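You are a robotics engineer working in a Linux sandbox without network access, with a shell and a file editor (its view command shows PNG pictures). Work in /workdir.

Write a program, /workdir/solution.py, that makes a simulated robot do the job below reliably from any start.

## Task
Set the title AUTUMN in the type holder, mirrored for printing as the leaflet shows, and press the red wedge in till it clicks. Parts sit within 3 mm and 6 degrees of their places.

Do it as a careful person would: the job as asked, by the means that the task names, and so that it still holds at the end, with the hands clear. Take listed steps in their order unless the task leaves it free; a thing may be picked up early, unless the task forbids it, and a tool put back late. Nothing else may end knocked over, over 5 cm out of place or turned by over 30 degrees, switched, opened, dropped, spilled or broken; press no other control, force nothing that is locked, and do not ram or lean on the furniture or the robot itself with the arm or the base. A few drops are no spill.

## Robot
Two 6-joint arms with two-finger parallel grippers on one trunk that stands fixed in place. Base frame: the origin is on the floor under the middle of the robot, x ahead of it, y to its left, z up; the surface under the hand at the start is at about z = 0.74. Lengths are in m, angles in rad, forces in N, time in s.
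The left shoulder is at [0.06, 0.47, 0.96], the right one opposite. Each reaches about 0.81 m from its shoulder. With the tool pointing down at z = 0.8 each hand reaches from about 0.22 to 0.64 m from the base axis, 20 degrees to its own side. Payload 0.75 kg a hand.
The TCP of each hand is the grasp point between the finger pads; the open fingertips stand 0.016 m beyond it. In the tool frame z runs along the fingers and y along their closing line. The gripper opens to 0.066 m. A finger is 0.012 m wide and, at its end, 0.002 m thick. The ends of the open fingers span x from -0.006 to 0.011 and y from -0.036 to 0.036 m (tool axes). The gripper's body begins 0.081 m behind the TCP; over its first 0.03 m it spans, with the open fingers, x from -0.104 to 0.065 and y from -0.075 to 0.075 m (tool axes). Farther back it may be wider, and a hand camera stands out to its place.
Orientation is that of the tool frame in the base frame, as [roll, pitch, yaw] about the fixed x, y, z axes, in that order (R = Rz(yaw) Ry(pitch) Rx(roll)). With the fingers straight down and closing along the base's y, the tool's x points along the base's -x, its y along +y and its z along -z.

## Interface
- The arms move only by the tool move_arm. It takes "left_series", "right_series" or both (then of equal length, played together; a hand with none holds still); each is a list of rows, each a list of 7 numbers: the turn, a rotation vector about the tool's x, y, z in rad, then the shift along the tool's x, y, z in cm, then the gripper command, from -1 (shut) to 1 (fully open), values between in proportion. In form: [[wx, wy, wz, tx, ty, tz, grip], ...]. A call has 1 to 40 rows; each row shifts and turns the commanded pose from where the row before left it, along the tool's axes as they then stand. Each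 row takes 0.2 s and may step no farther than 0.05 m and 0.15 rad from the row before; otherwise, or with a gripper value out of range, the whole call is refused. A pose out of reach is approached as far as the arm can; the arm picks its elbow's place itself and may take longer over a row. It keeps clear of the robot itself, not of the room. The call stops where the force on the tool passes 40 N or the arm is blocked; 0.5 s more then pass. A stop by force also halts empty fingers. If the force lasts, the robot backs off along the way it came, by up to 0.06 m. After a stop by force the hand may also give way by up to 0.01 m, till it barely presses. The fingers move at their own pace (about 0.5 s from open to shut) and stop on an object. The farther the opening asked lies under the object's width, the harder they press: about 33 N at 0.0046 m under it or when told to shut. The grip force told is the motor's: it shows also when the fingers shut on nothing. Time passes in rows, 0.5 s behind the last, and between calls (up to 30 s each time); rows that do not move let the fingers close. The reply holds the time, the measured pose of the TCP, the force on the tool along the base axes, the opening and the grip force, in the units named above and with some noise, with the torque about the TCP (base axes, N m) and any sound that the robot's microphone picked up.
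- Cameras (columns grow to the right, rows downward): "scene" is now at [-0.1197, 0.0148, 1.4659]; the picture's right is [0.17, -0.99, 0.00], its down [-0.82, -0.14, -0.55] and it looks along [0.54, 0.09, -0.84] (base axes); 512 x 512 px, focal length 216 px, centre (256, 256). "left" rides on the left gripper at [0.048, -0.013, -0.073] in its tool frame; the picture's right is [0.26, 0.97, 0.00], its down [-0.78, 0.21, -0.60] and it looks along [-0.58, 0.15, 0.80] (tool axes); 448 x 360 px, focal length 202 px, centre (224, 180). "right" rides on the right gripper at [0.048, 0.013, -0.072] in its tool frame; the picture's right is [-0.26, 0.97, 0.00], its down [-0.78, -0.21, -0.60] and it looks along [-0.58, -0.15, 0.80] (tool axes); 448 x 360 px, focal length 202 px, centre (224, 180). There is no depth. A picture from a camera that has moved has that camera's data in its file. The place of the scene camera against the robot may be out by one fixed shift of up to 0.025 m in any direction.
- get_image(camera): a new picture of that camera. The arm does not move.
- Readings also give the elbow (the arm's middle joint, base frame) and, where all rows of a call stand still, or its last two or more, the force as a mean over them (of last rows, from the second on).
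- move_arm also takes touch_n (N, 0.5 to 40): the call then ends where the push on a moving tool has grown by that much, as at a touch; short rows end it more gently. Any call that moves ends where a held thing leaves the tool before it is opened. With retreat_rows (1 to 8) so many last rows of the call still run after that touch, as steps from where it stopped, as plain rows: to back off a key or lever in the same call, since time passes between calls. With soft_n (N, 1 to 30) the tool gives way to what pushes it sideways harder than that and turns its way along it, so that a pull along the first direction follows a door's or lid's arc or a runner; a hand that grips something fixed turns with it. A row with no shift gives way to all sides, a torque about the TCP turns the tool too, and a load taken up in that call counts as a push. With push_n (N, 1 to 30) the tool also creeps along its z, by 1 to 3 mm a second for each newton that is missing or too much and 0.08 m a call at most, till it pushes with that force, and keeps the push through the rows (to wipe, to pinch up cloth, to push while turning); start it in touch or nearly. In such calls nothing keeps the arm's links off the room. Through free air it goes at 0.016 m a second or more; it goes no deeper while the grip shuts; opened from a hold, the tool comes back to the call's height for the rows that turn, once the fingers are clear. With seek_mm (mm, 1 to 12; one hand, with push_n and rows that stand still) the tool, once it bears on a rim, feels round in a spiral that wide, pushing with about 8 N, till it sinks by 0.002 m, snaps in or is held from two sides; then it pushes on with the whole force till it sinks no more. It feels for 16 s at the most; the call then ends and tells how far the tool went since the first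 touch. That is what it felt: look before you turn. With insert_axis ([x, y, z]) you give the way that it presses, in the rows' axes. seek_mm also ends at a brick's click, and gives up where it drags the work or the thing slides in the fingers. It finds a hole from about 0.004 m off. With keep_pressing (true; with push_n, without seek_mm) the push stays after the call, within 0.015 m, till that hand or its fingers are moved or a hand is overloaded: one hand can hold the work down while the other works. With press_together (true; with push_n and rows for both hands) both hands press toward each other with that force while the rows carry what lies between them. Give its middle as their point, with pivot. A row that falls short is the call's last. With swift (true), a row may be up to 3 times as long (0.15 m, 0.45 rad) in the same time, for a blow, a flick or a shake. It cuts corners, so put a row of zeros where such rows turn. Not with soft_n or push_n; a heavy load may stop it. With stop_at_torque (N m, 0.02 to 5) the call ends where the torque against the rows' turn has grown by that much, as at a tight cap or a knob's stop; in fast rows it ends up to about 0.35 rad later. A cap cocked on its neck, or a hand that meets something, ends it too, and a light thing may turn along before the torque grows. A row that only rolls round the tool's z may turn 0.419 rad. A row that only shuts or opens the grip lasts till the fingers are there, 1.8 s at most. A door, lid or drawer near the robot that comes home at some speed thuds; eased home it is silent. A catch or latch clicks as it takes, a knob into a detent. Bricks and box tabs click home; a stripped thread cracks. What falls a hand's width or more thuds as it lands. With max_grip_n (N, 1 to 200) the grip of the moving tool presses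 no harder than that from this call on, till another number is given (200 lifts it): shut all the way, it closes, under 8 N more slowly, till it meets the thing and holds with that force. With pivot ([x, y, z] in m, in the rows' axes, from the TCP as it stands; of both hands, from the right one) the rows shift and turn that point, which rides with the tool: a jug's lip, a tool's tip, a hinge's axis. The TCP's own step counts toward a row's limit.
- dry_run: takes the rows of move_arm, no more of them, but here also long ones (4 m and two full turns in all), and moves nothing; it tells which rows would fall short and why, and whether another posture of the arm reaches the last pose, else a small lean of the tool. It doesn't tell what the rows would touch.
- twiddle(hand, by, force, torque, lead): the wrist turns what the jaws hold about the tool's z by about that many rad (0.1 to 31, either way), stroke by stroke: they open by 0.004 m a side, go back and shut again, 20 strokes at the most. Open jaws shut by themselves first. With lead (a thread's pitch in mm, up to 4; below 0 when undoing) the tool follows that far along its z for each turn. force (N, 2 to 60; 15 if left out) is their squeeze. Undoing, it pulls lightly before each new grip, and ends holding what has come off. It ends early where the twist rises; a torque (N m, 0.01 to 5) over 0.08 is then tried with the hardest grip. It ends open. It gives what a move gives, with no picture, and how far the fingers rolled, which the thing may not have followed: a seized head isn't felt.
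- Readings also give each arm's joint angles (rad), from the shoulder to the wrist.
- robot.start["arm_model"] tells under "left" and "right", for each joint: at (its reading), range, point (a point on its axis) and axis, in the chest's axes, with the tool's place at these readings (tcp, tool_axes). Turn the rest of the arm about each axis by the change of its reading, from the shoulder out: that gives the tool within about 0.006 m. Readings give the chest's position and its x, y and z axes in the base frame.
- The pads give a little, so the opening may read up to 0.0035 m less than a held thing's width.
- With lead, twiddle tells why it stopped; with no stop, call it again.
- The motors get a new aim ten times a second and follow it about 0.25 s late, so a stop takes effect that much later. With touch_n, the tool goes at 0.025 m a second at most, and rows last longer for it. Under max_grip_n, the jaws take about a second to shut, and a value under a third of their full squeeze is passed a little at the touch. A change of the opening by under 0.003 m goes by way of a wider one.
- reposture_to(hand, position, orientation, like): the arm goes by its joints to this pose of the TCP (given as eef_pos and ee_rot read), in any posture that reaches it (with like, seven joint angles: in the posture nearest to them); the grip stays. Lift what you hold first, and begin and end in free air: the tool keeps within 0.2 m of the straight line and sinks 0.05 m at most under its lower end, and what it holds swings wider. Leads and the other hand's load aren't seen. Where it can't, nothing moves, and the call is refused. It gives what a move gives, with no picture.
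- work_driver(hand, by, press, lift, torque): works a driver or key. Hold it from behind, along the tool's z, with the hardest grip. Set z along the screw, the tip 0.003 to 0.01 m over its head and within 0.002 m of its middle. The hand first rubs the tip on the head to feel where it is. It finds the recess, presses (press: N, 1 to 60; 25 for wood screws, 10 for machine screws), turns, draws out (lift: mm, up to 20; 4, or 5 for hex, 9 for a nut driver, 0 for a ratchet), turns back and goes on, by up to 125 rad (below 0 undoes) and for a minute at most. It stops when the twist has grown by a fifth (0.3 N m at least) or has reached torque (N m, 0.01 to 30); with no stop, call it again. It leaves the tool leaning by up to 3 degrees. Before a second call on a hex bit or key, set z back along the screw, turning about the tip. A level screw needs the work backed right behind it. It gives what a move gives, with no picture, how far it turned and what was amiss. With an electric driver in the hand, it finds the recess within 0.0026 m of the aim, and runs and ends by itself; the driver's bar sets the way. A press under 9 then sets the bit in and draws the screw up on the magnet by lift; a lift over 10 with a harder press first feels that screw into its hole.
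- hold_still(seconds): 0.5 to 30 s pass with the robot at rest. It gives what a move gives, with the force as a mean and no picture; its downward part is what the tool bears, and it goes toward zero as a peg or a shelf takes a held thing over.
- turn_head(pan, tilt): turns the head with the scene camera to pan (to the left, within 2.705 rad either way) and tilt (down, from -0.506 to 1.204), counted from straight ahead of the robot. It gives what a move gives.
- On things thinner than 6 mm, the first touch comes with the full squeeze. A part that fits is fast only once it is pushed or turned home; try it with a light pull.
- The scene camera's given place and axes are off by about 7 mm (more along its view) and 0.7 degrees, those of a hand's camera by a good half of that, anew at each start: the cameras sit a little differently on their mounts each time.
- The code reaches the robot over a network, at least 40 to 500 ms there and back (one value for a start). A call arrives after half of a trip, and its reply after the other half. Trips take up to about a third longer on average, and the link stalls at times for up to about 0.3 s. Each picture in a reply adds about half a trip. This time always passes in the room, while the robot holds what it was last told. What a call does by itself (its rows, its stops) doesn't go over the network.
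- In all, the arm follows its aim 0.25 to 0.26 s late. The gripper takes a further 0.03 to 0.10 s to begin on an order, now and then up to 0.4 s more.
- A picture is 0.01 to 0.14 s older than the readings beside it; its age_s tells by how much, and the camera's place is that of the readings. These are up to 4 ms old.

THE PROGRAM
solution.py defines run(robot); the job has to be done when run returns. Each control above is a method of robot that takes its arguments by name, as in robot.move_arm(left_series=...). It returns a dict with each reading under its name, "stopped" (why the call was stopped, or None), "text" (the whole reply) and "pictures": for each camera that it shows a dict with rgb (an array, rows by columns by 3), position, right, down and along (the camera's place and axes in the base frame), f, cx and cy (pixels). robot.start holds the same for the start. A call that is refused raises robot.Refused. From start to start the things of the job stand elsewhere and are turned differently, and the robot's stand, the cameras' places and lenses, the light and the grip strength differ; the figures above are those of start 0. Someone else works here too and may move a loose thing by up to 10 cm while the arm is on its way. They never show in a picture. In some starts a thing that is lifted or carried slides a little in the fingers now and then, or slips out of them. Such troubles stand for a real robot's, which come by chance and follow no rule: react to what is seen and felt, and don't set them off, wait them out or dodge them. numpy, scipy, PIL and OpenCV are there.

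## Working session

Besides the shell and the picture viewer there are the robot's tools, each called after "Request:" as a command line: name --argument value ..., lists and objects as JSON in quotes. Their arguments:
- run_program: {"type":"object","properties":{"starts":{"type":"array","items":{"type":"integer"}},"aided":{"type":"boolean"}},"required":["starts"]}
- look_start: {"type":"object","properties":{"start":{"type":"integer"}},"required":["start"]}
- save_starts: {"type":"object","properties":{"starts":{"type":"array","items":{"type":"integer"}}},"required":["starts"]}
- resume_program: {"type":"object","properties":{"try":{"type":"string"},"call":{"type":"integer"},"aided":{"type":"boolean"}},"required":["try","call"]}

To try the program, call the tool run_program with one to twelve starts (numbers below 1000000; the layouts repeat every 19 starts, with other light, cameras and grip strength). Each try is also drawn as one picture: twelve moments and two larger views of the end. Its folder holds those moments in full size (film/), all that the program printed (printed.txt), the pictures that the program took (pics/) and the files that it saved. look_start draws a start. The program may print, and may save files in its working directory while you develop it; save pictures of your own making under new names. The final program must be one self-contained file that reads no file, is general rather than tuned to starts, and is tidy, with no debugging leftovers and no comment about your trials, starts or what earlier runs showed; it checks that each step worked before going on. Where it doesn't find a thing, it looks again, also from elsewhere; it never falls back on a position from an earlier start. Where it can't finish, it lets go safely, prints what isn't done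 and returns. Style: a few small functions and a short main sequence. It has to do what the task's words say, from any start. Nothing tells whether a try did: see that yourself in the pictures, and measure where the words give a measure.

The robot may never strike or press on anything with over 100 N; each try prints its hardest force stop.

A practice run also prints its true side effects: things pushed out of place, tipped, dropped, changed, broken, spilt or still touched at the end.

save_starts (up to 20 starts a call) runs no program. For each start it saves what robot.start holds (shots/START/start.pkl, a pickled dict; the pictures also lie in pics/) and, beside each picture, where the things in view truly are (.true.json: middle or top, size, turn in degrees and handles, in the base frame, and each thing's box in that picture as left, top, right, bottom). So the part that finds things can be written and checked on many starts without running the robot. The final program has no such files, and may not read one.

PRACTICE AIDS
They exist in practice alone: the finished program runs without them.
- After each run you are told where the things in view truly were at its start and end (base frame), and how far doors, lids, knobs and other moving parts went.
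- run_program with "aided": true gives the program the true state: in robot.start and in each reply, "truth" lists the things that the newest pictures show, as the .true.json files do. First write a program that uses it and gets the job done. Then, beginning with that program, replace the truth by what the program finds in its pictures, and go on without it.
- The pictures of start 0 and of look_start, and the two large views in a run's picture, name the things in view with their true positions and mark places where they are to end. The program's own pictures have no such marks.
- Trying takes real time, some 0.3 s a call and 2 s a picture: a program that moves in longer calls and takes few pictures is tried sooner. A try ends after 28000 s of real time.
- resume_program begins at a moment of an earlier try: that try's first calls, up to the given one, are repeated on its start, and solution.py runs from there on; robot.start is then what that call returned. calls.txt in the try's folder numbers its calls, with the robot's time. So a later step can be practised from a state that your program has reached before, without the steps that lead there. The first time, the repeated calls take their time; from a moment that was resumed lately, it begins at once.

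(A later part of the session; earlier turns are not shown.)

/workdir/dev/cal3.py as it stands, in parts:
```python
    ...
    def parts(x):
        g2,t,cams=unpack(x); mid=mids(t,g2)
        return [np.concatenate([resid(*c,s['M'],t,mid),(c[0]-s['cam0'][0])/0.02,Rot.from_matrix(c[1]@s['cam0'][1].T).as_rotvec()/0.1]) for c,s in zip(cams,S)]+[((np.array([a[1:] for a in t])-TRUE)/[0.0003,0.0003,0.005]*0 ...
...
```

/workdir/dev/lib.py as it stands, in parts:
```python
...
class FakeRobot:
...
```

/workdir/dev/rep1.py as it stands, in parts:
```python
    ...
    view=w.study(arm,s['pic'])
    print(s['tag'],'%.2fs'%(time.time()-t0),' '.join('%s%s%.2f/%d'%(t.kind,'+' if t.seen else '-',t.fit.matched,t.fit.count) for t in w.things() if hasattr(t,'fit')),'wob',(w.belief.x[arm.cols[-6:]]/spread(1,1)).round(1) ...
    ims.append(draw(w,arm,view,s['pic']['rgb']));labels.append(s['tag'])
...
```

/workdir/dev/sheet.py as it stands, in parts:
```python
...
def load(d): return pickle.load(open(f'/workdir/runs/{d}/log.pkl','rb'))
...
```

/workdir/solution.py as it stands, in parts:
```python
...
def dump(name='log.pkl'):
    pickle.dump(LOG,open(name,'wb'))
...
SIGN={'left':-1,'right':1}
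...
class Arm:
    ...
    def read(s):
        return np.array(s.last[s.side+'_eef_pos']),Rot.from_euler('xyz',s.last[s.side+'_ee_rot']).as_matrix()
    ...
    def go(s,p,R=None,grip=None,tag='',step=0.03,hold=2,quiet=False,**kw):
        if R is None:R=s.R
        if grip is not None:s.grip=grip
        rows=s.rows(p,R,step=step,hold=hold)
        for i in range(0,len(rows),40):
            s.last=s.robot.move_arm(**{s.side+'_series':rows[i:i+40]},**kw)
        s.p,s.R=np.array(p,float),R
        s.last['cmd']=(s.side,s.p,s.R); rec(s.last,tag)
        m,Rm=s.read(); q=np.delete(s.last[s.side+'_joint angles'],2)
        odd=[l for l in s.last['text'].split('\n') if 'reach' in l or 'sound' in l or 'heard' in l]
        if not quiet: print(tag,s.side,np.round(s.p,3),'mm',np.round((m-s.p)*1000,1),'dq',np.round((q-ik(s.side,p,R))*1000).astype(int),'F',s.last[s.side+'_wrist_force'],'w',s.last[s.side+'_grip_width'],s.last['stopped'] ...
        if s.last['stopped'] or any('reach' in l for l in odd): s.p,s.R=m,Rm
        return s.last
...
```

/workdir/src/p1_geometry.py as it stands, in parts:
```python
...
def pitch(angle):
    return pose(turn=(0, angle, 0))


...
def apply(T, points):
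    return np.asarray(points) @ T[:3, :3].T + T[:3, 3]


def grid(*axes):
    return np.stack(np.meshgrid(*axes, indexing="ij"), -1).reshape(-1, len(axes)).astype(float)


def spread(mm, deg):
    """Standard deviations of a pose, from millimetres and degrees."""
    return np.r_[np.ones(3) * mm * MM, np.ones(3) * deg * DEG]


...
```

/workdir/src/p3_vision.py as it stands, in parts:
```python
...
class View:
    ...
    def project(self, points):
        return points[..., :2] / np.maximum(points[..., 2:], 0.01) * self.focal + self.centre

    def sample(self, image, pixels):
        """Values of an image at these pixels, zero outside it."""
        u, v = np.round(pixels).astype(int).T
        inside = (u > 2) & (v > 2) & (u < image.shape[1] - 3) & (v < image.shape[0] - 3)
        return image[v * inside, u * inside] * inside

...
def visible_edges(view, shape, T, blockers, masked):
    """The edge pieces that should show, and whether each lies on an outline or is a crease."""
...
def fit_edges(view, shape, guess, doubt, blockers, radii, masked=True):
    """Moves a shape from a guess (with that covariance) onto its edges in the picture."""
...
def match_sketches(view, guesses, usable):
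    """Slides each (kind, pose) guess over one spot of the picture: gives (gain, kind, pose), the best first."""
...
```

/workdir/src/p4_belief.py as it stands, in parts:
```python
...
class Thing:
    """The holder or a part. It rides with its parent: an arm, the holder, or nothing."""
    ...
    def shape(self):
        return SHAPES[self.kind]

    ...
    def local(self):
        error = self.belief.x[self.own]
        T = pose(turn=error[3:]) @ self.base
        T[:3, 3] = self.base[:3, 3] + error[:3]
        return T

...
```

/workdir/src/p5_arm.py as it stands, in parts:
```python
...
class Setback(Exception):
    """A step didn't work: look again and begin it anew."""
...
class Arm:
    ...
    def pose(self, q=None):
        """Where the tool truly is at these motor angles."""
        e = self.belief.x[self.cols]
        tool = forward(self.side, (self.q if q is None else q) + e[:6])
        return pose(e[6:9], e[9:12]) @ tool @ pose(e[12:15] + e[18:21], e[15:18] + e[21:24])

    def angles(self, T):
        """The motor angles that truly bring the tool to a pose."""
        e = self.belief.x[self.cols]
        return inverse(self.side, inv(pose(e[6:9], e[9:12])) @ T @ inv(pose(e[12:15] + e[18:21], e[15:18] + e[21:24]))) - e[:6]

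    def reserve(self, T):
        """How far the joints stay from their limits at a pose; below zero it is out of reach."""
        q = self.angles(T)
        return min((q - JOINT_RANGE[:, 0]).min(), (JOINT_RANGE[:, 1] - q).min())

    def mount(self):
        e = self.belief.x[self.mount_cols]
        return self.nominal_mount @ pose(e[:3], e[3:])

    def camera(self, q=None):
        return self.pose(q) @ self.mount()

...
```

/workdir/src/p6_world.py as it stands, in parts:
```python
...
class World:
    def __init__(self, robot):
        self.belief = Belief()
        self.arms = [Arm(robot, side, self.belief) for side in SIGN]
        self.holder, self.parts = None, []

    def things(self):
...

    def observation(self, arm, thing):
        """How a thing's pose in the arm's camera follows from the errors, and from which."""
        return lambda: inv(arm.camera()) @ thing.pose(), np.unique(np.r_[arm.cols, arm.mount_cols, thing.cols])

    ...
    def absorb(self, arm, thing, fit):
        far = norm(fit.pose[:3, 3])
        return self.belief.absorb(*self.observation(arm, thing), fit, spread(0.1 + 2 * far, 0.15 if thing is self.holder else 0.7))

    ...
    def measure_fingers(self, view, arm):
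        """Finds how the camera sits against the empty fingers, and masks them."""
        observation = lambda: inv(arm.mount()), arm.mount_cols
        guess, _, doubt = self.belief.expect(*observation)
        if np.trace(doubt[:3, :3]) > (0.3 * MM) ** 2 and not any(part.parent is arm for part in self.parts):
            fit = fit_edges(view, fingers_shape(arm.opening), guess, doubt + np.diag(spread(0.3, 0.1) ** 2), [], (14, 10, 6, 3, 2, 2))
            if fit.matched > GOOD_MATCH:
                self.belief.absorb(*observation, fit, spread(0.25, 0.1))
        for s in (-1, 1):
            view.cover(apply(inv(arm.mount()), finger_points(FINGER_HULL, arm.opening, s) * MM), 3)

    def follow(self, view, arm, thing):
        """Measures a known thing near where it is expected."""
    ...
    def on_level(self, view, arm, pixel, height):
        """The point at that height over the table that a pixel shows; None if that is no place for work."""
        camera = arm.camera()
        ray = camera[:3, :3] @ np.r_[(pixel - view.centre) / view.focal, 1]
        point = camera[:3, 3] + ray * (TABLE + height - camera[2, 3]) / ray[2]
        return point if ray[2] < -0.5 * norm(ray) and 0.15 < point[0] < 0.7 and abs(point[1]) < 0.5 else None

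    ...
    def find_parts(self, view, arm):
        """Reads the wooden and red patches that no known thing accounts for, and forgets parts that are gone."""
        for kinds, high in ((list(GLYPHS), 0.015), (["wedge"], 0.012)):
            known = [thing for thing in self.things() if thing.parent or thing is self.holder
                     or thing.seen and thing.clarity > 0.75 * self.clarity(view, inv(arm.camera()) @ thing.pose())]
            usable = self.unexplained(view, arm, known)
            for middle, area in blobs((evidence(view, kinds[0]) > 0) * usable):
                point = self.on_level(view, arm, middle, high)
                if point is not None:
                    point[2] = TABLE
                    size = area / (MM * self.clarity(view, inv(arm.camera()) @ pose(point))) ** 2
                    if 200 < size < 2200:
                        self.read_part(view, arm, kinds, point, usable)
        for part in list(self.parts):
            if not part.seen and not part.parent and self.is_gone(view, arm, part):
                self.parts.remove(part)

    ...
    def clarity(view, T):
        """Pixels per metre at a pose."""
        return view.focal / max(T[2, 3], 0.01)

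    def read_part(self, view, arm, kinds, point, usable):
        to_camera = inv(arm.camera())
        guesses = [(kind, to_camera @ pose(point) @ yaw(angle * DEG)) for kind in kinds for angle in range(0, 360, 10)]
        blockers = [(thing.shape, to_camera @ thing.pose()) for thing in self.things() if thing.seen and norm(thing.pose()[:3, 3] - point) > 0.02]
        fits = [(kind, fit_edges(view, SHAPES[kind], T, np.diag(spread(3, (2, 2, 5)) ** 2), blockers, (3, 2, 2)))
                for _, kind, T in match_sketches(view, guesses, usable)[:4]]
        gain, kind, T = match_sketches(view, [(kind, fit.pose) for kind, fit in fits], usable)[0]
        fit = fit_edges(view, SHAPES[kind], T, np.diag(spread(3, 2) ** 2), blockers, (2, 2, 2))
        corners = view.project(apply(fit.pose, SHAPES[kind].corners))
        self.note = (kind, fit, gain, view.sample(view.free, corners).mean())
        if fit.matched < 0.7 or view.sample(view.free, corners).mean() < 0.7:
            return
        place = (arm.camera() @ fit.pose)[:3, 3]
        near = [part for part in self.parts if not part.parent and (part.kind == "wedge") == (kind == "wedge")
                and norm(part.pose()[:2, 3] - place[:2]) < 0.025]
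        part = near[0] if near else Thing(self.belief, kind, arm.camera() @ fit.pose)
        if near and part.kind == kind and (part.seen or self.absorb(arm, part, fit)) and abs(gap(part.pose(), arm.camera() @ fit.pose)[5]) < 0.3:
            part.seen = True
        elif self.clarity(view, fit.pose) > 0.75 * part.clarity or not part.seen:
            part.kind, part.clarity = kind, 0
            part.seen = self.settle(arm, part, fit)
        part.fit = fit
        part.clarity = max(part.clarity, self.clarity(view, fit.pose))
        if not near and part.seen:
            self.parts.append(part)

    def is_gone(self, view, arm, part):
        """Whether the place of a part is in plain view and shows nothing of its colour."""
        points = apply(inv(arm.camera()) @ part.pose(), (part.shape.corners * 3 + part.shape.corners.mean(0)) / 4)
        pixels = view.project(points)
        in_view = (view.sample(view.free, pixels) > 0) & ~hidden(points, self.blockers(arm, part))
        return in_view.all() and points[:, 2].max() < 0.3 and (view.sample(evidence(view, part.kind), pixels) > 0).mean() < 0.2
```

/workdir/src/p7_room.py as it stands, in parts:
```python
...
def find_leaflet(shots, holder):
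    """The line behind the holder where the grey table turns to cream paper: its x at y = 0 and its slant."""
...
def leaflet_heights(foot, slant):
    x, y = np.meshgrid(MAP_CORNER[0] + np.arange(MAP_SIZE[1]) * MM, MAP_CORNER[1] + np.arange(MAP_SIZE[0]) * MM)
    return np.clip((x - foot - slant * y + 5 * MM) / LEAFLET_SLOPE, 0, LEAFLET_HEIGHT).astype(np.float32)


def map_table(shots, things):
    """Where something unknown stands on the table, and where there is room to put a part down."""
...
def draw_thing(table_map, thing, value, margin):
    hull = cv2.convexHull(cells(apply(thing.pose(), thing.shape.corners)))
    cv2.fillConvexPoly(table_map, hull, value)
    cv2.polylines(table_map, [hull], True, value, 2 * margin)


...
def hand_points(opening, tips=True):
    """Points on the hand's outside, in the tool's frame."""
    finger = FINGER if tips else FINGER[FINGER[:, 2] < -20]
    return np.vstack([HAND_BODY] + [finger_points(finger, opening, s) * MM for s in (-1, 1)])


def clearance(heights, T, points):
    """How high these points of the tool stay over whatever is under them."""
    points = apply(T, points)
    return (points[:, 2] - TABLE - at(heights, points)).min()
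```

```bash
cd /workdir/dev; cat > t4.py <<'E'
from lib import *
import json
def truth(st):
    return json.load(open(glob.glob(f'/workdir/shots/{st}/pics/*scene.true.json')[0]))['things']
def grasp_pose(turn, lean, low=11.5):
    T = yaw(turn) @ pitch(np.pi + lean)
    tips = apply(T, np.array([(-3, 0, 16), (7, 0, 16)]) * MM)
    T[:3, 3] = *-apply(T, np.array([2, 0, 11]) * MM)[:2], low * MM - tips[:, 2].min()
    return T
if __name__=='__main__':
  for st in range(19):
    T=truth(st); w=World(FakeRobot(pickle.load(open(f'/workdir/shots/{st}/start.pkl','rb'))))
    h=[t for t in T if t['name']=='type holder'][0]; H=pose((*h['centre'][:2],TABLE))@yaw(h['yaw']*DEG)
    foot={.296:.5,.346:.545,.396:.594}[([t['centre'][0] for t in T if t['name']=='pillar rack']+[.396])[0]]
    if st==6: foot=.53
    hts=leaflet_heights(foot,0); x=STOP; out=[]
    for k in list(TITLE)+['wedge']:
        slot=H@pose(((x-WIDTH[k]/2)*MM,0,FLOOR*MM)); x-=WIDTH[k]; best=(-9,)
        for a in w.arms:
            for turn in(0,np.pi):
                for lean in(0,10,20,25,30,35,40):
                    G=slot@grasp_pose(turn,lean*DEG); r=a.reserve(G); c=clearance(hts,G,hand_points(.04,False))
                    sc=min(r,0.06)+min(c-0.01,0)*10-lean*1e-4
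                    if sc>best[0]: best=(sc,a.side[0],lean,r,c)
        out.append('%s:%s%2d r%4.0f c%3.0f'%(k[0],best[1],best[2],best[3]*1e3,best[4]*1e3))
    print('%2d'%st,h['centre'][:2],h['yaw'],' | '.join(out))
E
python t4.py
```

```text
 0 [0.494, -0.007] -90.0 A:r 0 r 122 c 62 | U:r10 r 164 c 56 | T:r10 r  76 c 56 | U:r20 r 118 c 47 | M:l20 r 140 c 47 | N:l10 r 132 c 56 | w:l 0 r  64 c 62
 1 [0.408, -0.037] 89.0 A:l 0 r 253 c 70 | U:l 0 r 166 c 70 | T:r 0 r 154 c 70 | U:r 0 r 240 c 70 | M:r 0 r 324 c 70 | N:r 0 r 399 c 70 | w:r 0 r 446 c 70
 2 [0.534, -0.026] -95.0 A:r10 r 178 c 67 | U:r10 r  85 c 67 | T:r20 r 126 c 62 | U:r25 r  95 c 59 | M:r35 r  79 c 53 | N:l40 r  62 c 16 | w:l30 r  77 c 27
 3 [0.481, -0.049] -86.0 A:r 0 r 281 c 70 | U:r 0 r 221 c 70 | T:r 0 r 153 c 70 | U:r 0 r  63 c 70 | M:r10 r 102 c 67 | N:l20 r 176 c 62 | w:l10 r 133 c 67
 4 [0.488, 0.013] -92.0 A:r 0 r  72 c 70 | U:r10 r 127 c 67 | T:r20 r 163 c 62 | U:l20 r 129 c 55 | M:l10 r 112 c 64 | N:l 0 r  64 c 68 | w:l 0 r 150 c 68
 5 [0.523, 0.05] -91.0 A:r25 r  93 c 59 | U:l35 r  85 c 53 | T:l25 r  86 c 59 | U:l20 r 115 c 62 | M:l10 r  99 c 67 | N:l 0 r  71 c 70 | w:l 0 r 136 c 70
 6 [0.444, 0.094] -88.0 A:l 0 r  78 c 70 | U:l 0 r 171 c 70 | T:l 0 r 249 c 70 | U:l 0 r 313 c 70 | M:l 0 r 381 c 70 | N:l 0 r 443 c 70 | w:l 0 r 483 c 70
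 7 [0.477, 0.039] -103.0 A:r10 r 228 c 67 | U:r10 r 124 c 67 | T:l20 r 150 c 62 | U:l10 r 128 c 67 | M:l 0 r  88 c 70 | N:l 0 r 174 c 64 | w:l 0 r 220 c 54
 8 [0.479, -0.117] -99.0 A:r 0 r 465 c 70 | U:r 0 r 415 c 70 | T:r 0 r 363 c 70 | U:r 0 r 305 c 70 | M:r 0 r 220 c 70 | N:r 0 r  97 c 68 | w:r10 r 167 c 67
 9 [0.476, 0.064] -75.0 A:l20 r 126 c 62 | U:l10 r  79 c 67 | T:l10 r 188 c 67 | U:l 0 r 104 c 70 | M:l 0 r 226 c 70 | N:l 0 r 324 c 70 | w:l 0 r 383 c 70
10 [0.511, -0.025] -89.0 A:r 0 r 108 c 70 | U:r10 r 150 c 67 | T:r10 r  63 c 67 | U:r20 r 105 c 62 | M:l30 r 106 c 56 | N:l20 r 117 c 62 | w:l10 r  68 c 67
11 [0.519, 0.04] -81.0 A:l40 r  62 c 42 | U:l30 r  77 c 56 | T:l25 r 117 c 59 | U:l20 r 149 c 62 | M:l10 r 129 c 67 | N:l 0 r  77 c 70 | w:l 0 r 170 c 70
12 [0.48, 0.098] -95.0 A:l10 r 129 c 67 | U:l 0 r  62 c 70 | T:l 0 r 152 c 70 | U:l 0 r 220 c 70 | M:l 0 r 286 c 70 | N:l 0 r 345 c 70 | w:l 0 r 381 c 70
13 [0.475, -0.003] 72.0 A:l10 r 132 c 27 | U:l10 r  73 c 42 | T:l20 r  93 c 39 | U:r20 r 215 c 62 | M:r10 r 196 c 67 | N:r 0 r 147 c 70 | w:r 0 r 237 c 70
14 [0.518, 0.031] 75.0 A:l10 r  77 c 50 | U:l20 r  87 c 45 | T:l25 r  65 c 48 | U:r35 r 100 c 53 | M:r25 r 112 c 59 | N:r20 r 176 c 62 | w:r10 r 124 c 67
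15 [0.54, -0.118] -89.0 A:r 0 r 256 c 64 | U:r 0 r 202 c 66 | T:r 0 r 141 c 66 | U:r 0 r  60 c 66 | M:r10 r  95 c 62 | N:r20 r 103 c 53 | w:r25 r  79 c 48
16 [0.507, 0.046] -82.0 A:r30 r  89 c 56 | U:l25 r  94 c 59 | T:l20 r 127 c 62 | U:l10 r  79 c 67 | M:l10 r 194 c 67 | N:l 0 r 155 c 70 | w:l 0 r 229 c 70
17 [0.539, -0.045] -94.0 A:r 0 r  75 c 70 | U:r10 r 124 c 67 | T:r20 r 156 c 62 | U:r20 r  75 c 62 | M:r30 r  74 c 52 | N:r40 r  37 c 34 | w:l35 r  31 c 17
18 [0.491, -0.002] -89.0 A:r 0 r 109 c 64 | U:r10 r 153 c 58 | T:r10 r  61 c 60 | U:l20 r  71 c 55 | M:l20 r 175 c 55 | N:l10 r 168 c 66 | w:l 0 r  92 c 70
```

```bash
cd /workdir/src
python - <<'E'
s=open('p6_world.py').read()
s=s.replace("""        self.holder, self.parts = None, []
""","""        self.robot, self.holder, self.parts = robot, None, []
        self.active, self.shots = None, []
        self.fixtures, self.roomy = np.zeros((2, *MAP_SIZE), np.float32)
""")
s=s.replace("""    def observation(self""",'''    def heights(self, but=None):
        """A map of how high things stand over the table."""
        heights = self.fixtures.copy()
        standing = [thing for thing in self.things() if thing is not but and not isinstance(thing.parent, Arm)]
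        for thing in sorted(standing, key=Thing.top):
            draw_thing(heights, thing, thing.top() - TABLE, 2)
        return np.maximum(heights, self.fixtures)

    def held(self, arm):
        return [thing for thing in self.things() if thing.parent is arm]

    def look(self, arm):
        view = self.study(arm, self.robot.get_image(camera=arm.side)["pictures"][arm.side])
        self.shots = self.shots[-30:] + [(view, arm, arm.q)]

    def observation(self''')
s=s.replace("not any(part.parent is arm for part in self.parts)","not self.held(arm)")
a=s.index("    def read_part"); b=s.index("    def is_gone")
s=s[:a]+'''    def read_part(self, view, arm, kinds, point, usable):
        """Finds which part lies at a point, and how. A reading from a clearer view isn't overruled."""
        to_camera = inv(arm.camera())
        clarity = self.clarity(view, to_camera @ pose(point))
        old = next((part for part in self.parts if not part.parent and part.kind in kinds and norm(part.pose()[:3, 3] - point) < 0.028), None)
        if old and clarity < 0.8 * old.clarity:
            kinds = [old.kind]
        guesses = [(kind, to_camera @ pose(point) @ yaw(angle * DEG)) for kind in kinds for angle in range(0, 360, 10)]
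        blockers = [(thing.shape, to_camera @ thing.pose()) for thing in self.things() if thing.seen and thing is not old]
        rough = [(kind, fit_edges(view, SHAPES[kind], T, np.diag(spread(3, (2, 2, 5)) ** 2), blockers, (3, 2, 2)).pose)
                 for _, kind, T in match_sketches(view, guesses, usable)[:4]]
        _, kind, T = match_sketches(view, rough, usable)[0]
        if kind == "wedge" and old and gap(to_camera @ old.pose(), T)[5] ** 2 > 2.4:
            T = T @ yaw(np.pi)
        fit = fit_edges(view, SHAPES[kind], T, np.diag(spread(3, 2) ** 2), blockers, (2, 2, 2))
        if fit.matched < 0.7 or view.sample(view.free, view.project(apply(fit.pose, SHAPES[kind].corners))).mean() < 0.7:
            return
        part = old or Thing(self.belief, kind, arm.camera() @ fit.pose)
        same = old and old.kind == kind and abs(gap(to_camera @ old.pose(), fit.pose)[5]) < 0.3
        part.kind, part.clarity, part.fit = kind, max(clarity, part.clarity if same else 0), fit
        part.seen = same and (part.seen or self.absorb(arm, part, fit)) or self.settle(arm, part, fit)
        if part.seen and not old:
            self.parts.append(part)

'''+s[b:]
s=s.replace('''        """Pixels per metre at a pose."""
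        return view.focal / max(T[2, 3], 0.01)''','''        """Pixels per metre on a level face at this pose."""
        return view.focal * np.sqrt(abs(T[:3, 2] @ T[:3, 3]) / max(T[2, 3], 0.03) ** 3)''')
s=s.replace("""        return point if ray[2] < -0.5 * norm(ray) and 0.15 < point[0] < 0.7 and abs(point[1]) < 0.5 else None""",
"""        within = 0.15 < point[0] < 0.7 and abs(point[1]) < 0.5 and at(self.fixtures, point) < LEAFLET_HEIGHT / 3
        return point if within and ray[2] < -0.5 * norm(ray) else None""")
s=s.replace("if 200 < size < 2200:","if 200 < size < 3200:")
open('p6_world.py','w').write(s)
s=open('p4_belief.py').read()
s=s.rstrip()+'''

    def top(self):
        return apply(self.pose(), self.shape.corners)[:, 2].max() + (TYPE_HIGH - BODY) * MM * bool(self.shape.glyph)


'''
open('p4_belief.py','w').write(s)
E
cat > p8_moves.py <<'E'
# ---------------------------------------------------------------- getting about and looking

def up(height):
    return pose((0, 0, height))


def pointing(position, turn, lean):
    """The tool pointing down, turned about the vertical and leaning toward its camera's side."""
    return pose(position) @ yaw(turn) @ pitch(np.pi + lean)


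def travel(world, arm, target, opening=None):
    """Takes a hand to a pose by the lowest way that is clear, with the other hand parked."""
    other, world.active = world.active, arm
    if other not in (None, arm):
        world.active = other
        park(world, other)
        world.active = arm
    heights, points = world.heights(), hand_points(max(arm.opening, opening or 0))
    for thing in world.held(arm):
        points = np.vstack([points, apply(thing.local(), thing.shape.corners)])
    ways = []
    for rise in (0, 0.015, 0.03, 0.05, 0.08, 0.12, 0.17):
        back = pose((-0.3 * max(rise - 0.03, 0), 0, rise))
        way = [arm.angles(back @ arm.pose()), arm.angles(back @ target)]
        room = min(clearance(heights, arm.pose(q), points) for q in np.linspace(*way, int(norm(way[1] - way[0]) / 0.03) + 2))
        if rise == 0 or min(arm.reserve(back @ arm.pose()), arm.reserve(back @ target)) > -0.02:
            ways.append((min(room, 0.012) - rise / 100, way[:2 * bool(rise)] + [arm.angles(target)]))
        if room > 0.012:
            break
    room, way = max(ways, key=lambda entry: entry[0])
    if opening:
        arm.grip = min(opening / 0.033 - 1, 1.0)
    arm.follow(way)
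    arm.settle(target, 1.5 * MM, 2)


def park(world, arm):
    travel(world, arm, pointing((0.27, -0.36 * SIGN[arm.side], TABLE + 0.22), 0, 0))
    world.active = None


def look_at(world, point, distance=0.16, vary=0):
    """Takes a picture of a point from the handiest place; vary > 0 gives other places."""
    heights, choices = world.heights(), []
    for arm, turn, lean in itertools.product(world.arms, np.arange(0, 360, 30) * DEG, np.array([0, 15, 30]) * DEG):
        T = pointing((0, 0, 0), turn, lean)
        T[:3, 3] = np.r_[point[:2], TABLE] - apply(T @ arm.mount(), np.array([0, -0.36, 0.93]) * distance)
        if arm.reserve(T) > 0.02 and clearance(heights, T, hand_points(0.066)) > 0.025:
            choices.append((norm(arm.angles(T) - arm.q) + 2 * (arm is not world.active) - lean, arm, T))
    if choices:
        _, arm, T = sorted(choices, key=lambda choice: choice[0])[4 * vary % len(choices)]
        travel(world, arm, T, 0.066)
        world.look(arm)


def overview(world, vary=0):
    """Looks over the table from well above it, with each hand in turn."""
    for arm in world.arms:
        s = SIGN[arm.side]
        for (x, y, high), turn, lean, opening in (((0.34, 0.2, 0.18), -50, 0, 0.066), ((0.36, 0.1, 0.22), 15, -20, 0.05),
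                                                  ((0.37, 0.02, 0.19), 30, -15, 0.066), ((0.33, 0.05, 0.17), 110, 15, 0.04)):
            travel(world, arm, pointing((x - 0.02 * vary, -s * y, TABLE + high + 0.03 * vary), s * (turn - 12 * vary) * DEG, lean * DEG), opening)
            world.look(arm)


def search(world, found=lambda: False, near=(0.4, -0.3), vary=0):
    """Looks at one place of the table after another, till found() holds."""
    places = grid(np.arange(0.27, 0.58, 0.05), np.arange(-0.35, 0.33, 0.05))
    places = np.c_[places, np.full(len(places), TABLE)][at(world.fixtures, places) == 0]
    around = grid((-0.022, 0.022), (-0.022, 0.022), [0.012])
    while len(places) and not found():
        place = places[norm(places[:, :2] - near, axis=1).argmin()]
        look_at(world, place, 0.19, vary)
        view, arm, q = world.shots[-1]
        to_camera = inv(arm.camera(q))
        covered = [view.sample(view.free, view.project(apply(to_camera, other + around))).all() and
                   world.clarity(view, to_camera @ pose(other)) > 750 or (other == place).all() for other in places]
        places, near = places[~np.array(covered)], near if found.__name__ != "<lambda>" else place[:2]


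def survey(world):
    """Finds the holder, the leaflet behind it, the parts, and whatever else stands on the table."""
    for vary in range(3):
        overview(world, vary)
        if world.holder:
            break
    else:
        raise Setback("the holder isn't to be seen")
    shots = [(view, arm.camera(q)) for view, arm, q in world.shots]
    world.fixtures = leaflet_heights(*find_leaflet(shots, world.holder.pose()[:3, 3]))
    world.parts = [part for part in world.parts if at(world.fixtures, part.pose()[:3, 3]) == 0]
    search(world)
    clutter, world.roomy = map_table([(view, arm.camera(q)) for view, arm, q in world.shots], world.things())
    world.fixtures = np.maximum(world.fixtures, clutter * np.float32(CLUTTER_HEIGHT))


E
cat > ../dev/debug.py <<'E'


# ======================================================== development only
import pickle, time, os, traceback
np.set_printoptions(suppress=True, linewidth=200, precision=3)
def draw(w,arm,view,rgb,s=2):
    o=cv2.resize(np.ascontiguousarray((255*(rgb/255.)**0.7).astype(np.uint8)),None,fx=s,fy=s,interpolation=cv2.INTER_CUBIC)
    c,_=cv2.findContours(cv2.resize(view.free,None,fx=s,fy=s,interpolation=0),cv2.RETR_LIST,cv2.CHAIN_APPROX_SIMPLE); cv2.drawContours(o,c,-1,(0,0,255),1)
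    for t in w.things():
        T=inv(arm.camera())@t.pose()
        e,ol=visible_edges(view,t.shape,T,w.blockers(arm,t),t.parent is not arm)
        for p in view.project(apply(T,e[:,:2].mean(1))): cv2.circle(o,tuple(int(x) for x in ((p+.5)*s-.5)*16),16,(0,255,0) if t.seen else (255,0,255),-1,cv2.LINE_AA,4)
        if len(e):
            p=view.project(T[:3,3])*s; f=DBG['fits'].get(id(t))
            cv2.putText(o,t.kind+(' %.2f'%f.matched if f else ''),(int(np.clip(p[0],0,800))+20,int(np.clip(p[1],40,700))-20),0,0.6,(255,255,0),2)
    return o
DBG=dict(n=0,calls=0,fits={},truth=None,log=[])
def mmdeg(g): return '['+' '.join('%.1f'%x for x in g/spread(1,1))+']'
def snapshot(w):
    keep=(w.robot,w.shots,w.fixtures,w.roomy); w.robot,w.shots,w.fixtures,w.roomy=None,[],None,None
    rs=[(a.robot,a.reply) for a in w.arms]
    for a in w.arms: a.robot=a.reply=None
    b=pickle.dumps(dict(x=w.belief.x,P=w.belief.P.astype(np.float64),
        arms=[{k:v for k,v in vars(a).items() if k not in('belief','robot','reply')} for a in w.arms],
        things=[dict({k:v for k,v in vars(t).items() if k not in('belief','parent','fit')},parent=t.parent and (t.parent.side if isinstance(t.parent,Arm) else 'holder')) for t in w.things()]))
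    w.robot,w.shots,w.fixtures,w.roomy=keep
    for a,(r,y) in zip(w.arms,rs): a.robot,a.reply=r,y
    return b
_study=World.study
def study(w,arm,pic):
    n=DBG['n']; DBG['n']+=1; t0=time.time(); DBG['world']=w
    DBG['log'].append(dict(n=n,call=DBG['calls'],side=arm.side,before=snapshot(w),truth=DBG['truth'],png=cv2.imencode('.png',pic['rgb'])[1],f=pic['f'],cx=pic['cx'],cy=pic['cy']))
    before=arm.pose(); view=_study(w,arm,pic); DBG['fits']={id(t):t.fit for t in w.things() if hasattr(t,'fit')}
    print('  look',n,'call',DBG['calls'],arm.side[0],'%.1fs'%(time.time()-t0),' '.join('%s%s%.2f/%d'%(t.kind,'+' if t.seen else '-',t.fit.matched,t.fit.count) for t in w.things() if hasattr(t,'fit') and t.fit.count),'jump',mmdeg(gap(before,arm.pose())),
        *['| held in holder '+mmdeg(gap(w.holder.pose(),t.pose())) for t in w.held(arm) if w.holder and norm(t.pose()[:2,3]-w.holder.pose()[:2,3])<0.09])
    for t in w.things():
        if hasattr(t,'fit'): del t.fit
    cv2.imwrite('v%03d.jpg'%n,draw(w,arm,view,pic['rgb'])[...,::-1],[cv2.IMWRITE_JPEG_QUALITY,88])
    return view
World.study=study
class Spy:
    def __init__(s,r): s.r=r; s.start=r.start; s.Refused=r.Refused
    def __getattr__(s,name):
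        def f(**kw):
            out=getattr(s.r,name)(**kw); DBG['calls']+=1
            if out.get('truth'): DBG['truth']=out['truth']
            odd=[l for l in out.get('text','').split('\n') if any(k in l for k in('reach','sound','heard','click','thud'))]
            if out.get('stopped') or odd: print('  !! call',DBG['calls'],out.get('stopped'),odd)
            return out
        return f
_settle=Arm.settle
def settle(a,target,*k,**kw):
    c=DBG['calls']; e0=gap(target,a.pose()); r=_settle(a,target,*k,**kw)
    if VERBOSE: print('    settle',DBG['calls']-c,'from',mmdeg(e0),'to',mmdeg(gap(target,a.pose())),'F',a.reply[a.side+'_wrist_force'],'slack',((a.aim-a.q)*1e3).round().astype(int))
    return r
Arm.settle=settle
VERBOSE=True
def traced(name):
    f=globals().get(name)
    if f is None: return
    def g(*a,**k):
        print('>',name,'call',DBG['calls'],*[x.kind if isinstance(x,Thing) else ('%s lean %d open %d'%(x.arm.side,np.degrees(np.arccos(-x.tool[2,2])),x.opening*1e3)) if type(x).__name__=='Grip' else x if isinstance(x,str) else x[:3,3] if getattr(x,'shape',None)==(4,4) else '' for x in a])
        try: return f(*a,**k)
        except Setback as e:
            print('  SETBACK in',name,':',e); raise
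    globals()[name]=g
for _n in('survey','search','overview','pick','put_down','insert','press_wedge','recover','shift_holder','push_row','stand_up'): traced(_n)
def report(w):
    for t in w.things():
        T=t.pose(); print('  ',t.kind,T[:3,3],'yaw %.1f'%np.degrees(np.arctan2(T[1,0],T[0,0])),'clar %d'%t.clarity,'in holder '+mmdeg(gap(np.eye(4),t.local())) if t.parent and t.parent is w.holder else '')
    for a in w.arms:
        e=w.belief.x[a.cols]; print(a.side,'joints',(e[:6]/DEG).round(1),'base',mmdeg(e[6:12]),'tool',mmdeg(e[12:18]),'mount',mmdeg(w.belief.x[a.mount_cols]),'lead',(a.lead[1]*1e3).round(),(a.lead[-1]*1e3).round())
_run=run
def run(robot):
    t0=time.time()
    try: _run(Spy(robot))
    except Exception: traceback.print_exc(); print('CRASH',traceback.format_exc())
    w=DBG.get('world')
    if w:
        report(w); m=np.dstack([np.clip(w.heights()*3000,0,255),w.roomy*60,np.clip(w.heights()*3000,0,255)]).astype(np.uint8)
        cv2.imwrite('map.png',np.ascontiguousarray(m[200:1200,150:750].transpose(1,0,2)[::-1,::-1]))
        pickle.dump(dict(log=DBG['log'],fixtures=w.fixtures.astype(np.float16),roomy=w.roomy.astype(np.uint8),end=snapshot(w)),open('log.pkl','wb'))
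    print('done: calls',DBG['calls'],'looks',DBG['n'],'real %.0fs'%(time.time()-t0))
E
cat > ../dev/m1.py <<'E'
def run(robot):
    world = World(robot)
    survey(world)
E
cat > ../dev/build.sh <<'E'
#!/bin/bash
# build.sh [extra main] : development build; build.sh final : the final file
cd /workdir
if [ "$1" = final ]; then cat src/p*.py > solution.py; else cat src/p*.py $1 dev/debug.py > solution.py; fi
python -m py_compile solution.py && wc -l solution.py
E
chmod +x ../dev/build.sh; ../dev/build.sh dev/m1.py; df -h /workdir | tail -1
```

```text
984 solution.py
/dev/vda        252G  1.7G   80G   3% /
```

Request:
run_program --starts '[1,17,0]' --aided true

```text
start 1: the program ran to its end; ended at 159 s after 86 calls; force stops 0; side effects: none; picture: runs/009_start1/film.png
truly, at the start (base frame, m): type holder middle [0.408, -0.037, 0.753], turned 89.0 degrees; letter-a type block middle [0.303, 0.131, 0.752], turned 41.0 degrees; letter-u type block middle [0.435, -0.222, 0.752], turned -142.0 degrees; letter-t type block middle [0.381, -0.194, 0.752], turned -102.0 degrees; letter-u type block middle [0.384, -0.268, 0.752], turned 23.0 degrees; letter-m type block middle [0.285, -0.203, 0.752], turned -161.0 degrees; letter-n type block middle [0.427, 0.131, 0.752], turned -122.0 degrees; locking wedge middle [0.333, 0.061, 0.75], turned -98.0 degrees; letter-v type block middle [0.331, -0.005, 0.752], turned -95.0 degrees; letter-w type block middle [0.276, -0.067, 0.752], turned -86.0 degrees; stove pillar middle [0.296, -0.381, 0.773], turned -90.0 degrees; stove pillar middle [0.296, -0.427, 0.773], turned -90.0 degrees; tealight middle [0.436, -0.425, 0.747], turned -90.0 degrees; type leaflet middle [0.597, -0.126, 0.873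], turned -89.0 degrees; stove pillar middle [0.296, -0.473, 0.773], turned -90.0 degrees; pillar rack middle [0.296, -0.45, 0.746], turned -90.0 degrees
truly, at the end (base frame, m): type holder middle [0.408, -0.037, 0.753], turned 89.0 degrees; letter-a type block middle [0.303, 0.131, 0.752], turned 41.0 degrees; letter-u type block middle [0.455, -0.314, 0.752], turned -131.0 degrees; letter-t type block middle [0.381, -0.194, 0.752], turned -102.0 degrees; letter-u type block middle [0.384, -0.268, 0.752], turned 23.0 degrees; letter-m type block middle [0.285, -0.203, 0.752], turned -161.0 degrees; letter-n type block middle [0.427, 0.131, 0.752], turned -122.0 degrees; locking wedge middle [0.333, 0.061, 0.75], turned -98.0 degrees; stove pillar middle [0.296, -0.381, 0.773], turned -90.0 degrees; stove pillar middle [0.296, -0.427, 0.773], turned -90.0 degrees; stove pillar middle [0.296, -0.473, 0.773], turned -90.0 degrees; pillar rack middle [0.296, -0.45, 0.746], turned -90.0 degrees; seal handle middle [0.296, -0.519, 0.777], turned -90.0 degrees; door lever middle [0.556, 0.411, 1.021], turned to -0.0 degrees (shut 0.0, open 40.0); tealight middle [0.436, -0.425, 0.747], turned -90.0 degrees; square seal head middle [0.311, -0.6, 0.75], turned -78.0 degrees
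truly, parts that move: door turns from 0 (shut) to 100 (open) degrees: 0 at the start, 0 to 0 on the way, 0 at the end; door lever turns from 0 (shut) to 40 (open) degrees: -0 at the start, -0 to -0 on the way, -0 at the end
5, in travel
    arm.follow(way)
    ~~~~~~~~~~^^^^^
  File "solution.py", line 512, in follow
    self.send(aims, pace)
    ~~~~~~~~~^^^^^^^^^^^^
  File "solution.py", line 501, in send
    raise Setback(f"the {self.side} arm was stopped: {self.reply['stopped'] or 'out of reach'}")
<run_path>.Setback: the left arm was stopped: stopped in row 5 (left hand): the arm was blocked; the commanded pose is now the measured one
CRASH Traceback (most recent call last):
  File "solution.py", line 977, in run
    try: _run(Spy(robot))
         ~~~~^^^^^^^^^^^^
  File "solution.py", line 901, in run
    survey(world)
    ~~~~~~^^^^^^^
  File "solution.py", line 964, in g
    try: return f(*a,**k)
                ~^^^^^^^^
  File "solution.py", line 894, in survey
    search(world)
    ~~~~~~^^^^^^^
  File "solution.py", line 964, in g
    try: return f(*a,**k)
                ~^^^^^^^^
  File "solution.py", line 875, in search
    look_at(world, place, 0.19, vary)
    ~~~~~~~^^^^^^^^^^^^^^^^^^^^^^^^^^
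  File "solution.py", line 854, in look_at
    travel(world, arm, T, 0.066)
    ~~~~~~^^^^^^^^^^^^^^^^^^^^^^
  File "solution.py", line 835, in travel
    arm.follow(way)
    ~~~~~~~~~~^^^^^
  File "solution.py", line 512, in follow
    self.send(aims, pace)
    ~~~~~~~~~^^^^^^^^^^^^
  File "solution.py", line 501, in send
    raise Setback(f"the {self.side} arm was stopped: {self.reply['stopped'] or 'out of reach'}")
<run_path>.Setback: the left arm was stopped: stopped in row 5 (left hand): the arm was blocked; the commanded pose is now the measured one

   N [0.426 0.132 0.74 ] yaw -121.9 clar 986 
   A [0.302 0.132 0.74 ] yaw 41.2 clar 1024 
   V [ 0.331 -0.006  0.74 ] yaw -94.6 clar 1084 
   wedge [0.333 0.061 0.74 ] yaw 82.7 clar 854 
   M [ 0.284 -0.205  0.74 ] yaw -161.2 clar 962 
   W [ 0.275 -0.068  0.74 ] yaw -85.6 clar 861 
   U [ 0.456 -0.317  0.74 ] yaw -132.1 clar 1136 
   T [ 0.381 -0.196  0.74 ] yaw -101.6 clar 1134 
   U [ 0.384 -0.271  0.74 ] yaw 22.9 clar 1140 
   holder [ 0.409 -0.038  0.737] yaw 89.3 clar 0 
left joints [-0.8 -0.  -0.1  2.9  0.8  2.1] base [1.5 -0.5 3.3 0.0 0.0 0.0] tool [-0.3 0.1 -0.1 0.1 0.2 -0.0] mount [-1.5 1.7 -0.1 0.2 -0.2 -0.0] lead [ 2.  7.  6. -9.  5. 11.] [ -3. -16.  -9. -14.  -3.  -2.]
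right joints [-0.  -0.1  0.1  0.5 -0.8 -1.6] base [-3.2 -1.5 4.2 -0.0 0.1 -0.0] tool [1.1 -1.0 1.3 0.1 0.0 -0.0] mount [0.1 -1.0 -4.3 -0.0 -0.1 0.2] lead [6. 8. 5. 6. 6. 9.] [ -0. -35. -13.  -0.  -4.  -4.]
done: calls 86 looks 20 real 144s

start 17: the program ran to its end; ended at 192 s after 98 calls; force stops 0; side effects: none; picture: runs/009_start17/film.png
truly, at the start (base frame, m): type holder middle [0.539, -0.045, 0.753], turned -94.0 degrees; letter-a type block middle [0.452, 0.051, 0.752], turned -21.0 degrees; letter-u type block middle [0.447, -0.057, 0.752], turned -85.0 degrees; letter-t type block middle [0.553, -0.239, 0.752], turned 165.0 degrees; letter-u type block middle [0.513, 0.151, 0.752], turned -163.0 degrees; letter-m type block middle [0.377, -0.125, 0.752], turned -133.0 degrees; letter-n type block middle [0.36, 0.065, 0.752], turned 128.0 degrees; locking wedge middle [0.489, -0.18, 0.75], turned -127.0 degrees; letter-w type block middle [0.376, -0.067, 0.752], turned -86.0 degrees; letter-v type block middle [0.431, -0.005, 0.752], turned -95.0 degrees; door lever middle [0.656, 0.411, 1.021], turned to -0.0 degrees (shut 0.0, open 40.0); stove pillar middle [0.396, -0.381, 0.773], turned -90.0 degrees
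truly, at the end (base frame, m): type holder middle [0.539, -0.045, 0.753], turned -94.0 degrees; letter-a type block middle [0.452, 0.051, 0.752], turned -21.0 degrees; letter-u type block middle [0.447, -0.057, 0.752], turned -85.0 degrees; letter-t type block middle [0.553, -0.239, 0.752], turned 165.0 degrees; letter-u type block middle [0.513, 0.151, 0.752], turned -163.0 degrees; letter-m type block middle [0.377, -0.125, 0.752], turned -133.0 degrees; letter-n type block middle [0.36, 0.065, 0.752], turned 128.0 degrees; locking wedge middle [0.39, -0.173, 0.75], turned -124.0 degrees; stove pillar middle [0.396, -0.381, 0.773], turned -90.0 degrees; stove pillar middle [0.396, -0.427, 0.773], turned -90.0 degrees; stove pillar middle [0.396, -0.473, 0.773], turned -90.0 degrees; door lever middle [0.656, 0.411, 1.021], turned to -0.0 degrees (shut 0.0, open 40.0); pillar rack middle [0.396, -0.45, 0.746], turned -90.0 degrees; tealight middle [0.536, -0.425, 0.747], turned -90.0 degrees; letter-v type block middle [0.431, -0.005, 0.752], turned -95.0 degrees; letter-w type block middle [0.376, -0.067, 0.752], turned -86.0 degrees
truly, parts that move: door lever turns from 0 (shut) to 40 (open) degrees: -0 at the start, -0 to -0 on the way, -0 at the end; door turns from 0 (shut) to 100 (open) degrees: 0 at the start, 0 to 0 on the way, -0 at the end
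ile "solution.py", line 835, in travel
    arm.follow(way)
    ~~~~~~~~~~^^^^^
  File "solution.py", line 512, in follow
    self.send(aims, pace)
    ~~~~~~~~~^^^^^^^^^^^^
  File "solution.py", line 501, in send
    raise Setback(f"the {self.side} arm was stopped: {self.reply['stopped'] or 'out of reach'}")
<run_path>.Setback: the left arm was stopped: stopped in row 4 (left hand): the arm was blocked (forearm on something outside); the commanded pose is now the measured one
CRASH Traceback (most recent call last):
  File "solution.py", line 977, in run
    try: _run(Spy(robot))
         ~~~~^^^^^^^^^^^^
  File "solution.py", line 901, in run
    survey(world)
    ~~~~~~^^^^^^^
  File "solution.py", line 964, in g
    try: return f(*a,**k)
                ~^^^^^^^^
  File "solution.py", line 894, in survey
    search(world)
    ~~~~~~^^^^^^^
  File "solution.py", line 964, in g
    try: return f(*a,**k)
                ~^^^^^^^^
  File "solution.py", line 875, in search
    look_at(world, place, 0.19, vary)
    ~~~~~~~^^^^^^^^^^^^^^^^^^^^^^^^^^
  File "solution.py", line 854, in look_at
    travel(world, arm, T, 0.066)
    ~~~~~~^^^^^^^^^^^^^^^^^^^^^^
  File "solution.py", line 835, in travel
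    arm.follow(way)
    ~~~~~~~~~~^^^^^
  File "solution.py", line 512, in follow
    self.send(aims, pace)
    ~~~~~~~~~^^^^^^^^^^^^
  File "solution.py", line 501, in send
    raise Setback(f"the {self.side} arm was stopped: {self.reply['stopped'] or 'out of reach'}")
<run_path>.Setback: the left arm was stopped: stopped in row 4 (left hand): the arm was blocked (forearm on something outside); the commanded pose is now the measured one

   V [ 0.429 -0.006  0.74 ] yaw -95.3 clar 1093 
   N [0.358 0.064 0.74 ] yaw 128.5 clar 1184 
   M [ 0.374 -0.127  0.74 ] yaw -133.5 clar 1077 
   W [ 0.374 -0.068  0.74 ] yaw -86.2 clar 966 
   U [ 0.445 -0.058  0.74 ] yaw -85.5 clar 1301 
   T [ 0.55  -0.242  0.74 ] yaw 166.6 clar 1379 
   A [0.451 0.049 0.74 ] yaw -21.8 clar 1142 
   holder [ 0.538 -0.047  0.734] yaw -93.9 clar 0 
left joints [ 0.1  0.3 -0.2 -1.2  0.9  2.7] base [0.2 -4.3 2.6 0.1 -0.0 -0.0] tool [0.3 -0.5 -0.2 -0.0 0.0 -0.0] mount [1.3 -2.0 -6.4 -0.1 0.2 -0.2] lead [-0.  4.  5. -7. -1.  4.] [ -3. -20.  -9. -17.   1.  -1.]
right joints [ 0.1  1.  -0.3 -0.4 -0.8 -2.8] base [-5.0 -1.0 8.0 -0.1 0.1 -0.0] tool [0.7 -0.2 0.8 0.3 0.1 -0.0] mount [2.1 0.2 -6.1 0.1 -0.2 0.0] lead [ 3.  1. 20. -5.  1.  8.] [ -1. -33.   0. -12. -11.  11.]
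done: calls 98 looks 25 real 167s

start 0: the program ran to its end; ended at 175 s after 93 calls; force stops 0; side effects: none; picture: runs/009_start0/film.png
truly, at the start (base frame, m): type holder middle [0.494, -0.007, 0.753], turned -90.0 degrees; letter-a type block middle [0.45, 0.27, 0.752], turned 141.0 degrees; letter-u type block middle [0.356, -0.21, 0.752], turned -26.0 degrees; letter-t type block middle [0.354, -0.146, 0.752], turned -127.0 degrees; letter-u type block middle [0.322, -0.03, 0.752], turned -39.0 degrees; letter-m type block middle [0.486, -0.167, 0.752], turned -175.0 degrees; letter-n type block middle [0.474, 0.183, 0.752], turned 28.0 degrees; locking wedge middle [0.312, 0.091, 0.75], turned 79.0 degrees; stove pillar middle [0.346, -0.281, 0.773], turned -90.0 degrees; stove pillar middle [0.346, -0.327, 0.773], turned -90.0 degrees; letter-w type block middle [0.326, 0.033, 0.752], turned -86.0 degrees; letter-v type block middle [0.381, 0.095, 0.752], turned -95.0 degrees; stove pillar middle [0.346, -0.373, 0.773], turned -90.0 degrees; pillar rack middle [0.346, -0.35, 0.746], turned -90.0 degrees; seal handle middle [0.346, -0.419, 0.777], turned -90.0 degrees; tealight middle [0.486, -0.325, 0.747], turned -90.0 degrees
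truly, at the end (base frame, m): type holder middle [0.494, -0.007, 0.753], turned -90.0 degrees; letter-a type block middle [0.45, 0.27, 0.752], turned 141.0 degrees; letter-u type block middle [0.356, -0.21, 0.752], turned -26.0 degrees; letter-t type block middle [0.354, -0.146, 0.752], turned -127.0 degrees; letter-u type block middle [0.322, -0.03, 0.752], turned -39.0 degrees; letter-m type block middle [0.486, -0.167, 0.752], turned -175.0 degrees; letter-n type block middle [0.474, 0.183, 0.752], turned 28.0 degrees; locking wedge middle [0.312, 0.091, 0.75], turned 79.0 degrees; seal handle middle [0.346, -0.419, 0.777], turned -90.0 degrees; stove pillar middle [0.346, -0.373, 0.773], turned -90.0 degrees; stove pillar middle [0.346, -0.327, 0.773], turned -90.0 degrees; stove pillar middle [0.346, -0.281, 0.773], turned -90.0 degrees; pillar rack middle [0.346, -0.35, 0.746], turned -90.0 degrees; letter-v type block middle [0.381, 0.095, 0.752], turned -95.0 degrees; square seal head middle [0.361, -0.5, 0.75], turned -78.0 degrees; type leaflet middle [0.643, 0.063, 0.873], turned -91.0 degrees
7/34 U+1.00/37 holder+0.90/199 jump [0.2 -0.3 0.4 -0.0 0.1 -0.1]
    settle 2 from [2.3 -0.5 -3.2 -0.9 -1.6 -0.5] to [0.4 -1.6 0.8 0.1 0.5 0.7] F [-4.9, -2.2, -3.4] slack [  9  12 -14  -8   8  12]
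    settle 2 from [2.2 -0.8 2.7 0.1 0.1 0.5] to [1.2 1.0 1.7 -0.1 0.0 -0.2] F [-0.6, 0.2, 2.2] slack [  0   3   8 -12  -6  -1]
  look 17 call 73 l 0.7s A+0.97/77 V+0.94/62 N+1.00/74 W+0.93/42 wedge+0.91/23 holder-0.92/12 jump [-2.7 -2.3 -0.4 -0.1 0.2 -0.3]
    settle 2 from [0.6 0.8 -2.1 0.0 0.1 0.5] to [0.6 -0.5 0.5 0.1 -0.0 0.4] F [-2.2, 1.4, 1.6] slack [  0   4   7 -10  -4   6]
  look 18 call 77 l 0.8s A+0.97/77 V+0.90/62 N-1.00/17 W-1.00/16 wedge+0.87/23 jump [-0.5 0.5 -0.8 0.1 0.1 -0.1]
    settle 2 from [0.3 -0.2 -0.8 0.1 -0.4 -0.2] to [1.1 0.8 -0.6 -0.1 0.3 -0.5] F [6.3, -3.3, -4.6] slack [ -5 -15   9  -8  -7   1]
  look 19 call 81 l 0.7s V+0.96/51 N+1.00/31 wedge+0.87/23 jump [-0.5 0.5 -0.2 -0.0 -0.1 -0.1]
    settle 2 from [0.6 1.4 -0.4 0.2 -0.1 -0.2] to [1.2 1.0 -0.8 -0.5 0.2 0.2] F [-5.8, 2.4, 0.8] slack [-6 10 -6 -7 -3  4]
  look 20 call 85 l 1.2s N-0.94/18 jump [0.0 0.0 -0.0 0.0 0.0 0.0]
    settle 2 from [1.2 -1.8 -1.6 0.0 0.4 -0.0] to [-0.3 1.8 -0.7 -0.4 0.2 -0.6] F [-4.0, 1.4, 0.4] slack [ -3  12 -11 -15   0  14]
  look 21 call 89 l 0.7s  jump [0.0 0.0 0.0 0.0 0.0 0.0]
    settle 2 from [-1.6 1.8 1.0 -0.5 -0.2 -0.5] to [-1.3 0.2 1.1 -0.1 -0.2 0.2] F [8.2, -1.9, -3.3] slack [ -3 -17   5 -15  -7  10]
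  look 22 call 93 l 1.3s A+0.93/73 V-1.00/19 N+0.95/86 jump [-0.5 -1.0 -0.2 0.1 0.1 0.1]
   A [0.457 0.273 0.74 ] yaw 140.5 clar 1047 
   V [0.388 0.096 0.74 ] yaw -95.4 clar 947 
   N [0.482 0.185 0.74 ] yaw 27.4 clar 1145 
   wedge [0.507 0.082 0.74 ] yaw 88.7 clar 549 
   T [ 0.359 -0.147  0.74 ] yaw -127.7 clar 1091 
   W [0.332 0.034 0.74 ] yaw -86.2 clar 835 
   wedge [0.318 0.092 0.74 ] yaw 78.9 clar 958 
   U [ 0.36  -0.211  0.74 ] yaw -26.3 clar 865 
   U [ 0.328 -0.03   0.74 ] yaw -39.2 clar 812 
   M [ 0.492 -0.169  0.74 ] yaw -176.1 clar 1327 
   holder [ 0.502 -0.008  0.738] yaw -90.5 clar 0 
left joints [-1.7 -0.   0.1  5.6 -0.7 -2.4] base [4.9 5.6 3.6 -0.1 0.1 0.0] tool [0.6 -0.5 -0.6 0.0 0.1 0.0] mount [-1.5 5.4 6.3 -0.2 -0.1 0.0] lead [  5.   9.   5. -16.  -3.   9.] [ -3. -11.  -8. -15.  -8.   9.]
right joints [-0.5  0.1  0.4  0.3 -0.7 -3.7] base [2.4 -0.2 4.6 -0.0 0.1 0.0] tool [0.4 -0.7 1.6 0.1 0.2 -0.1] mount [1.3 -1.6 3.1 0.1 -0.2 -0.3] lead [ 3.  4. 11. -5.  4. 12.] [  5. -29.  -6.  -3. -14.   4.]
done: calls 93 looks 23 real 155s
```

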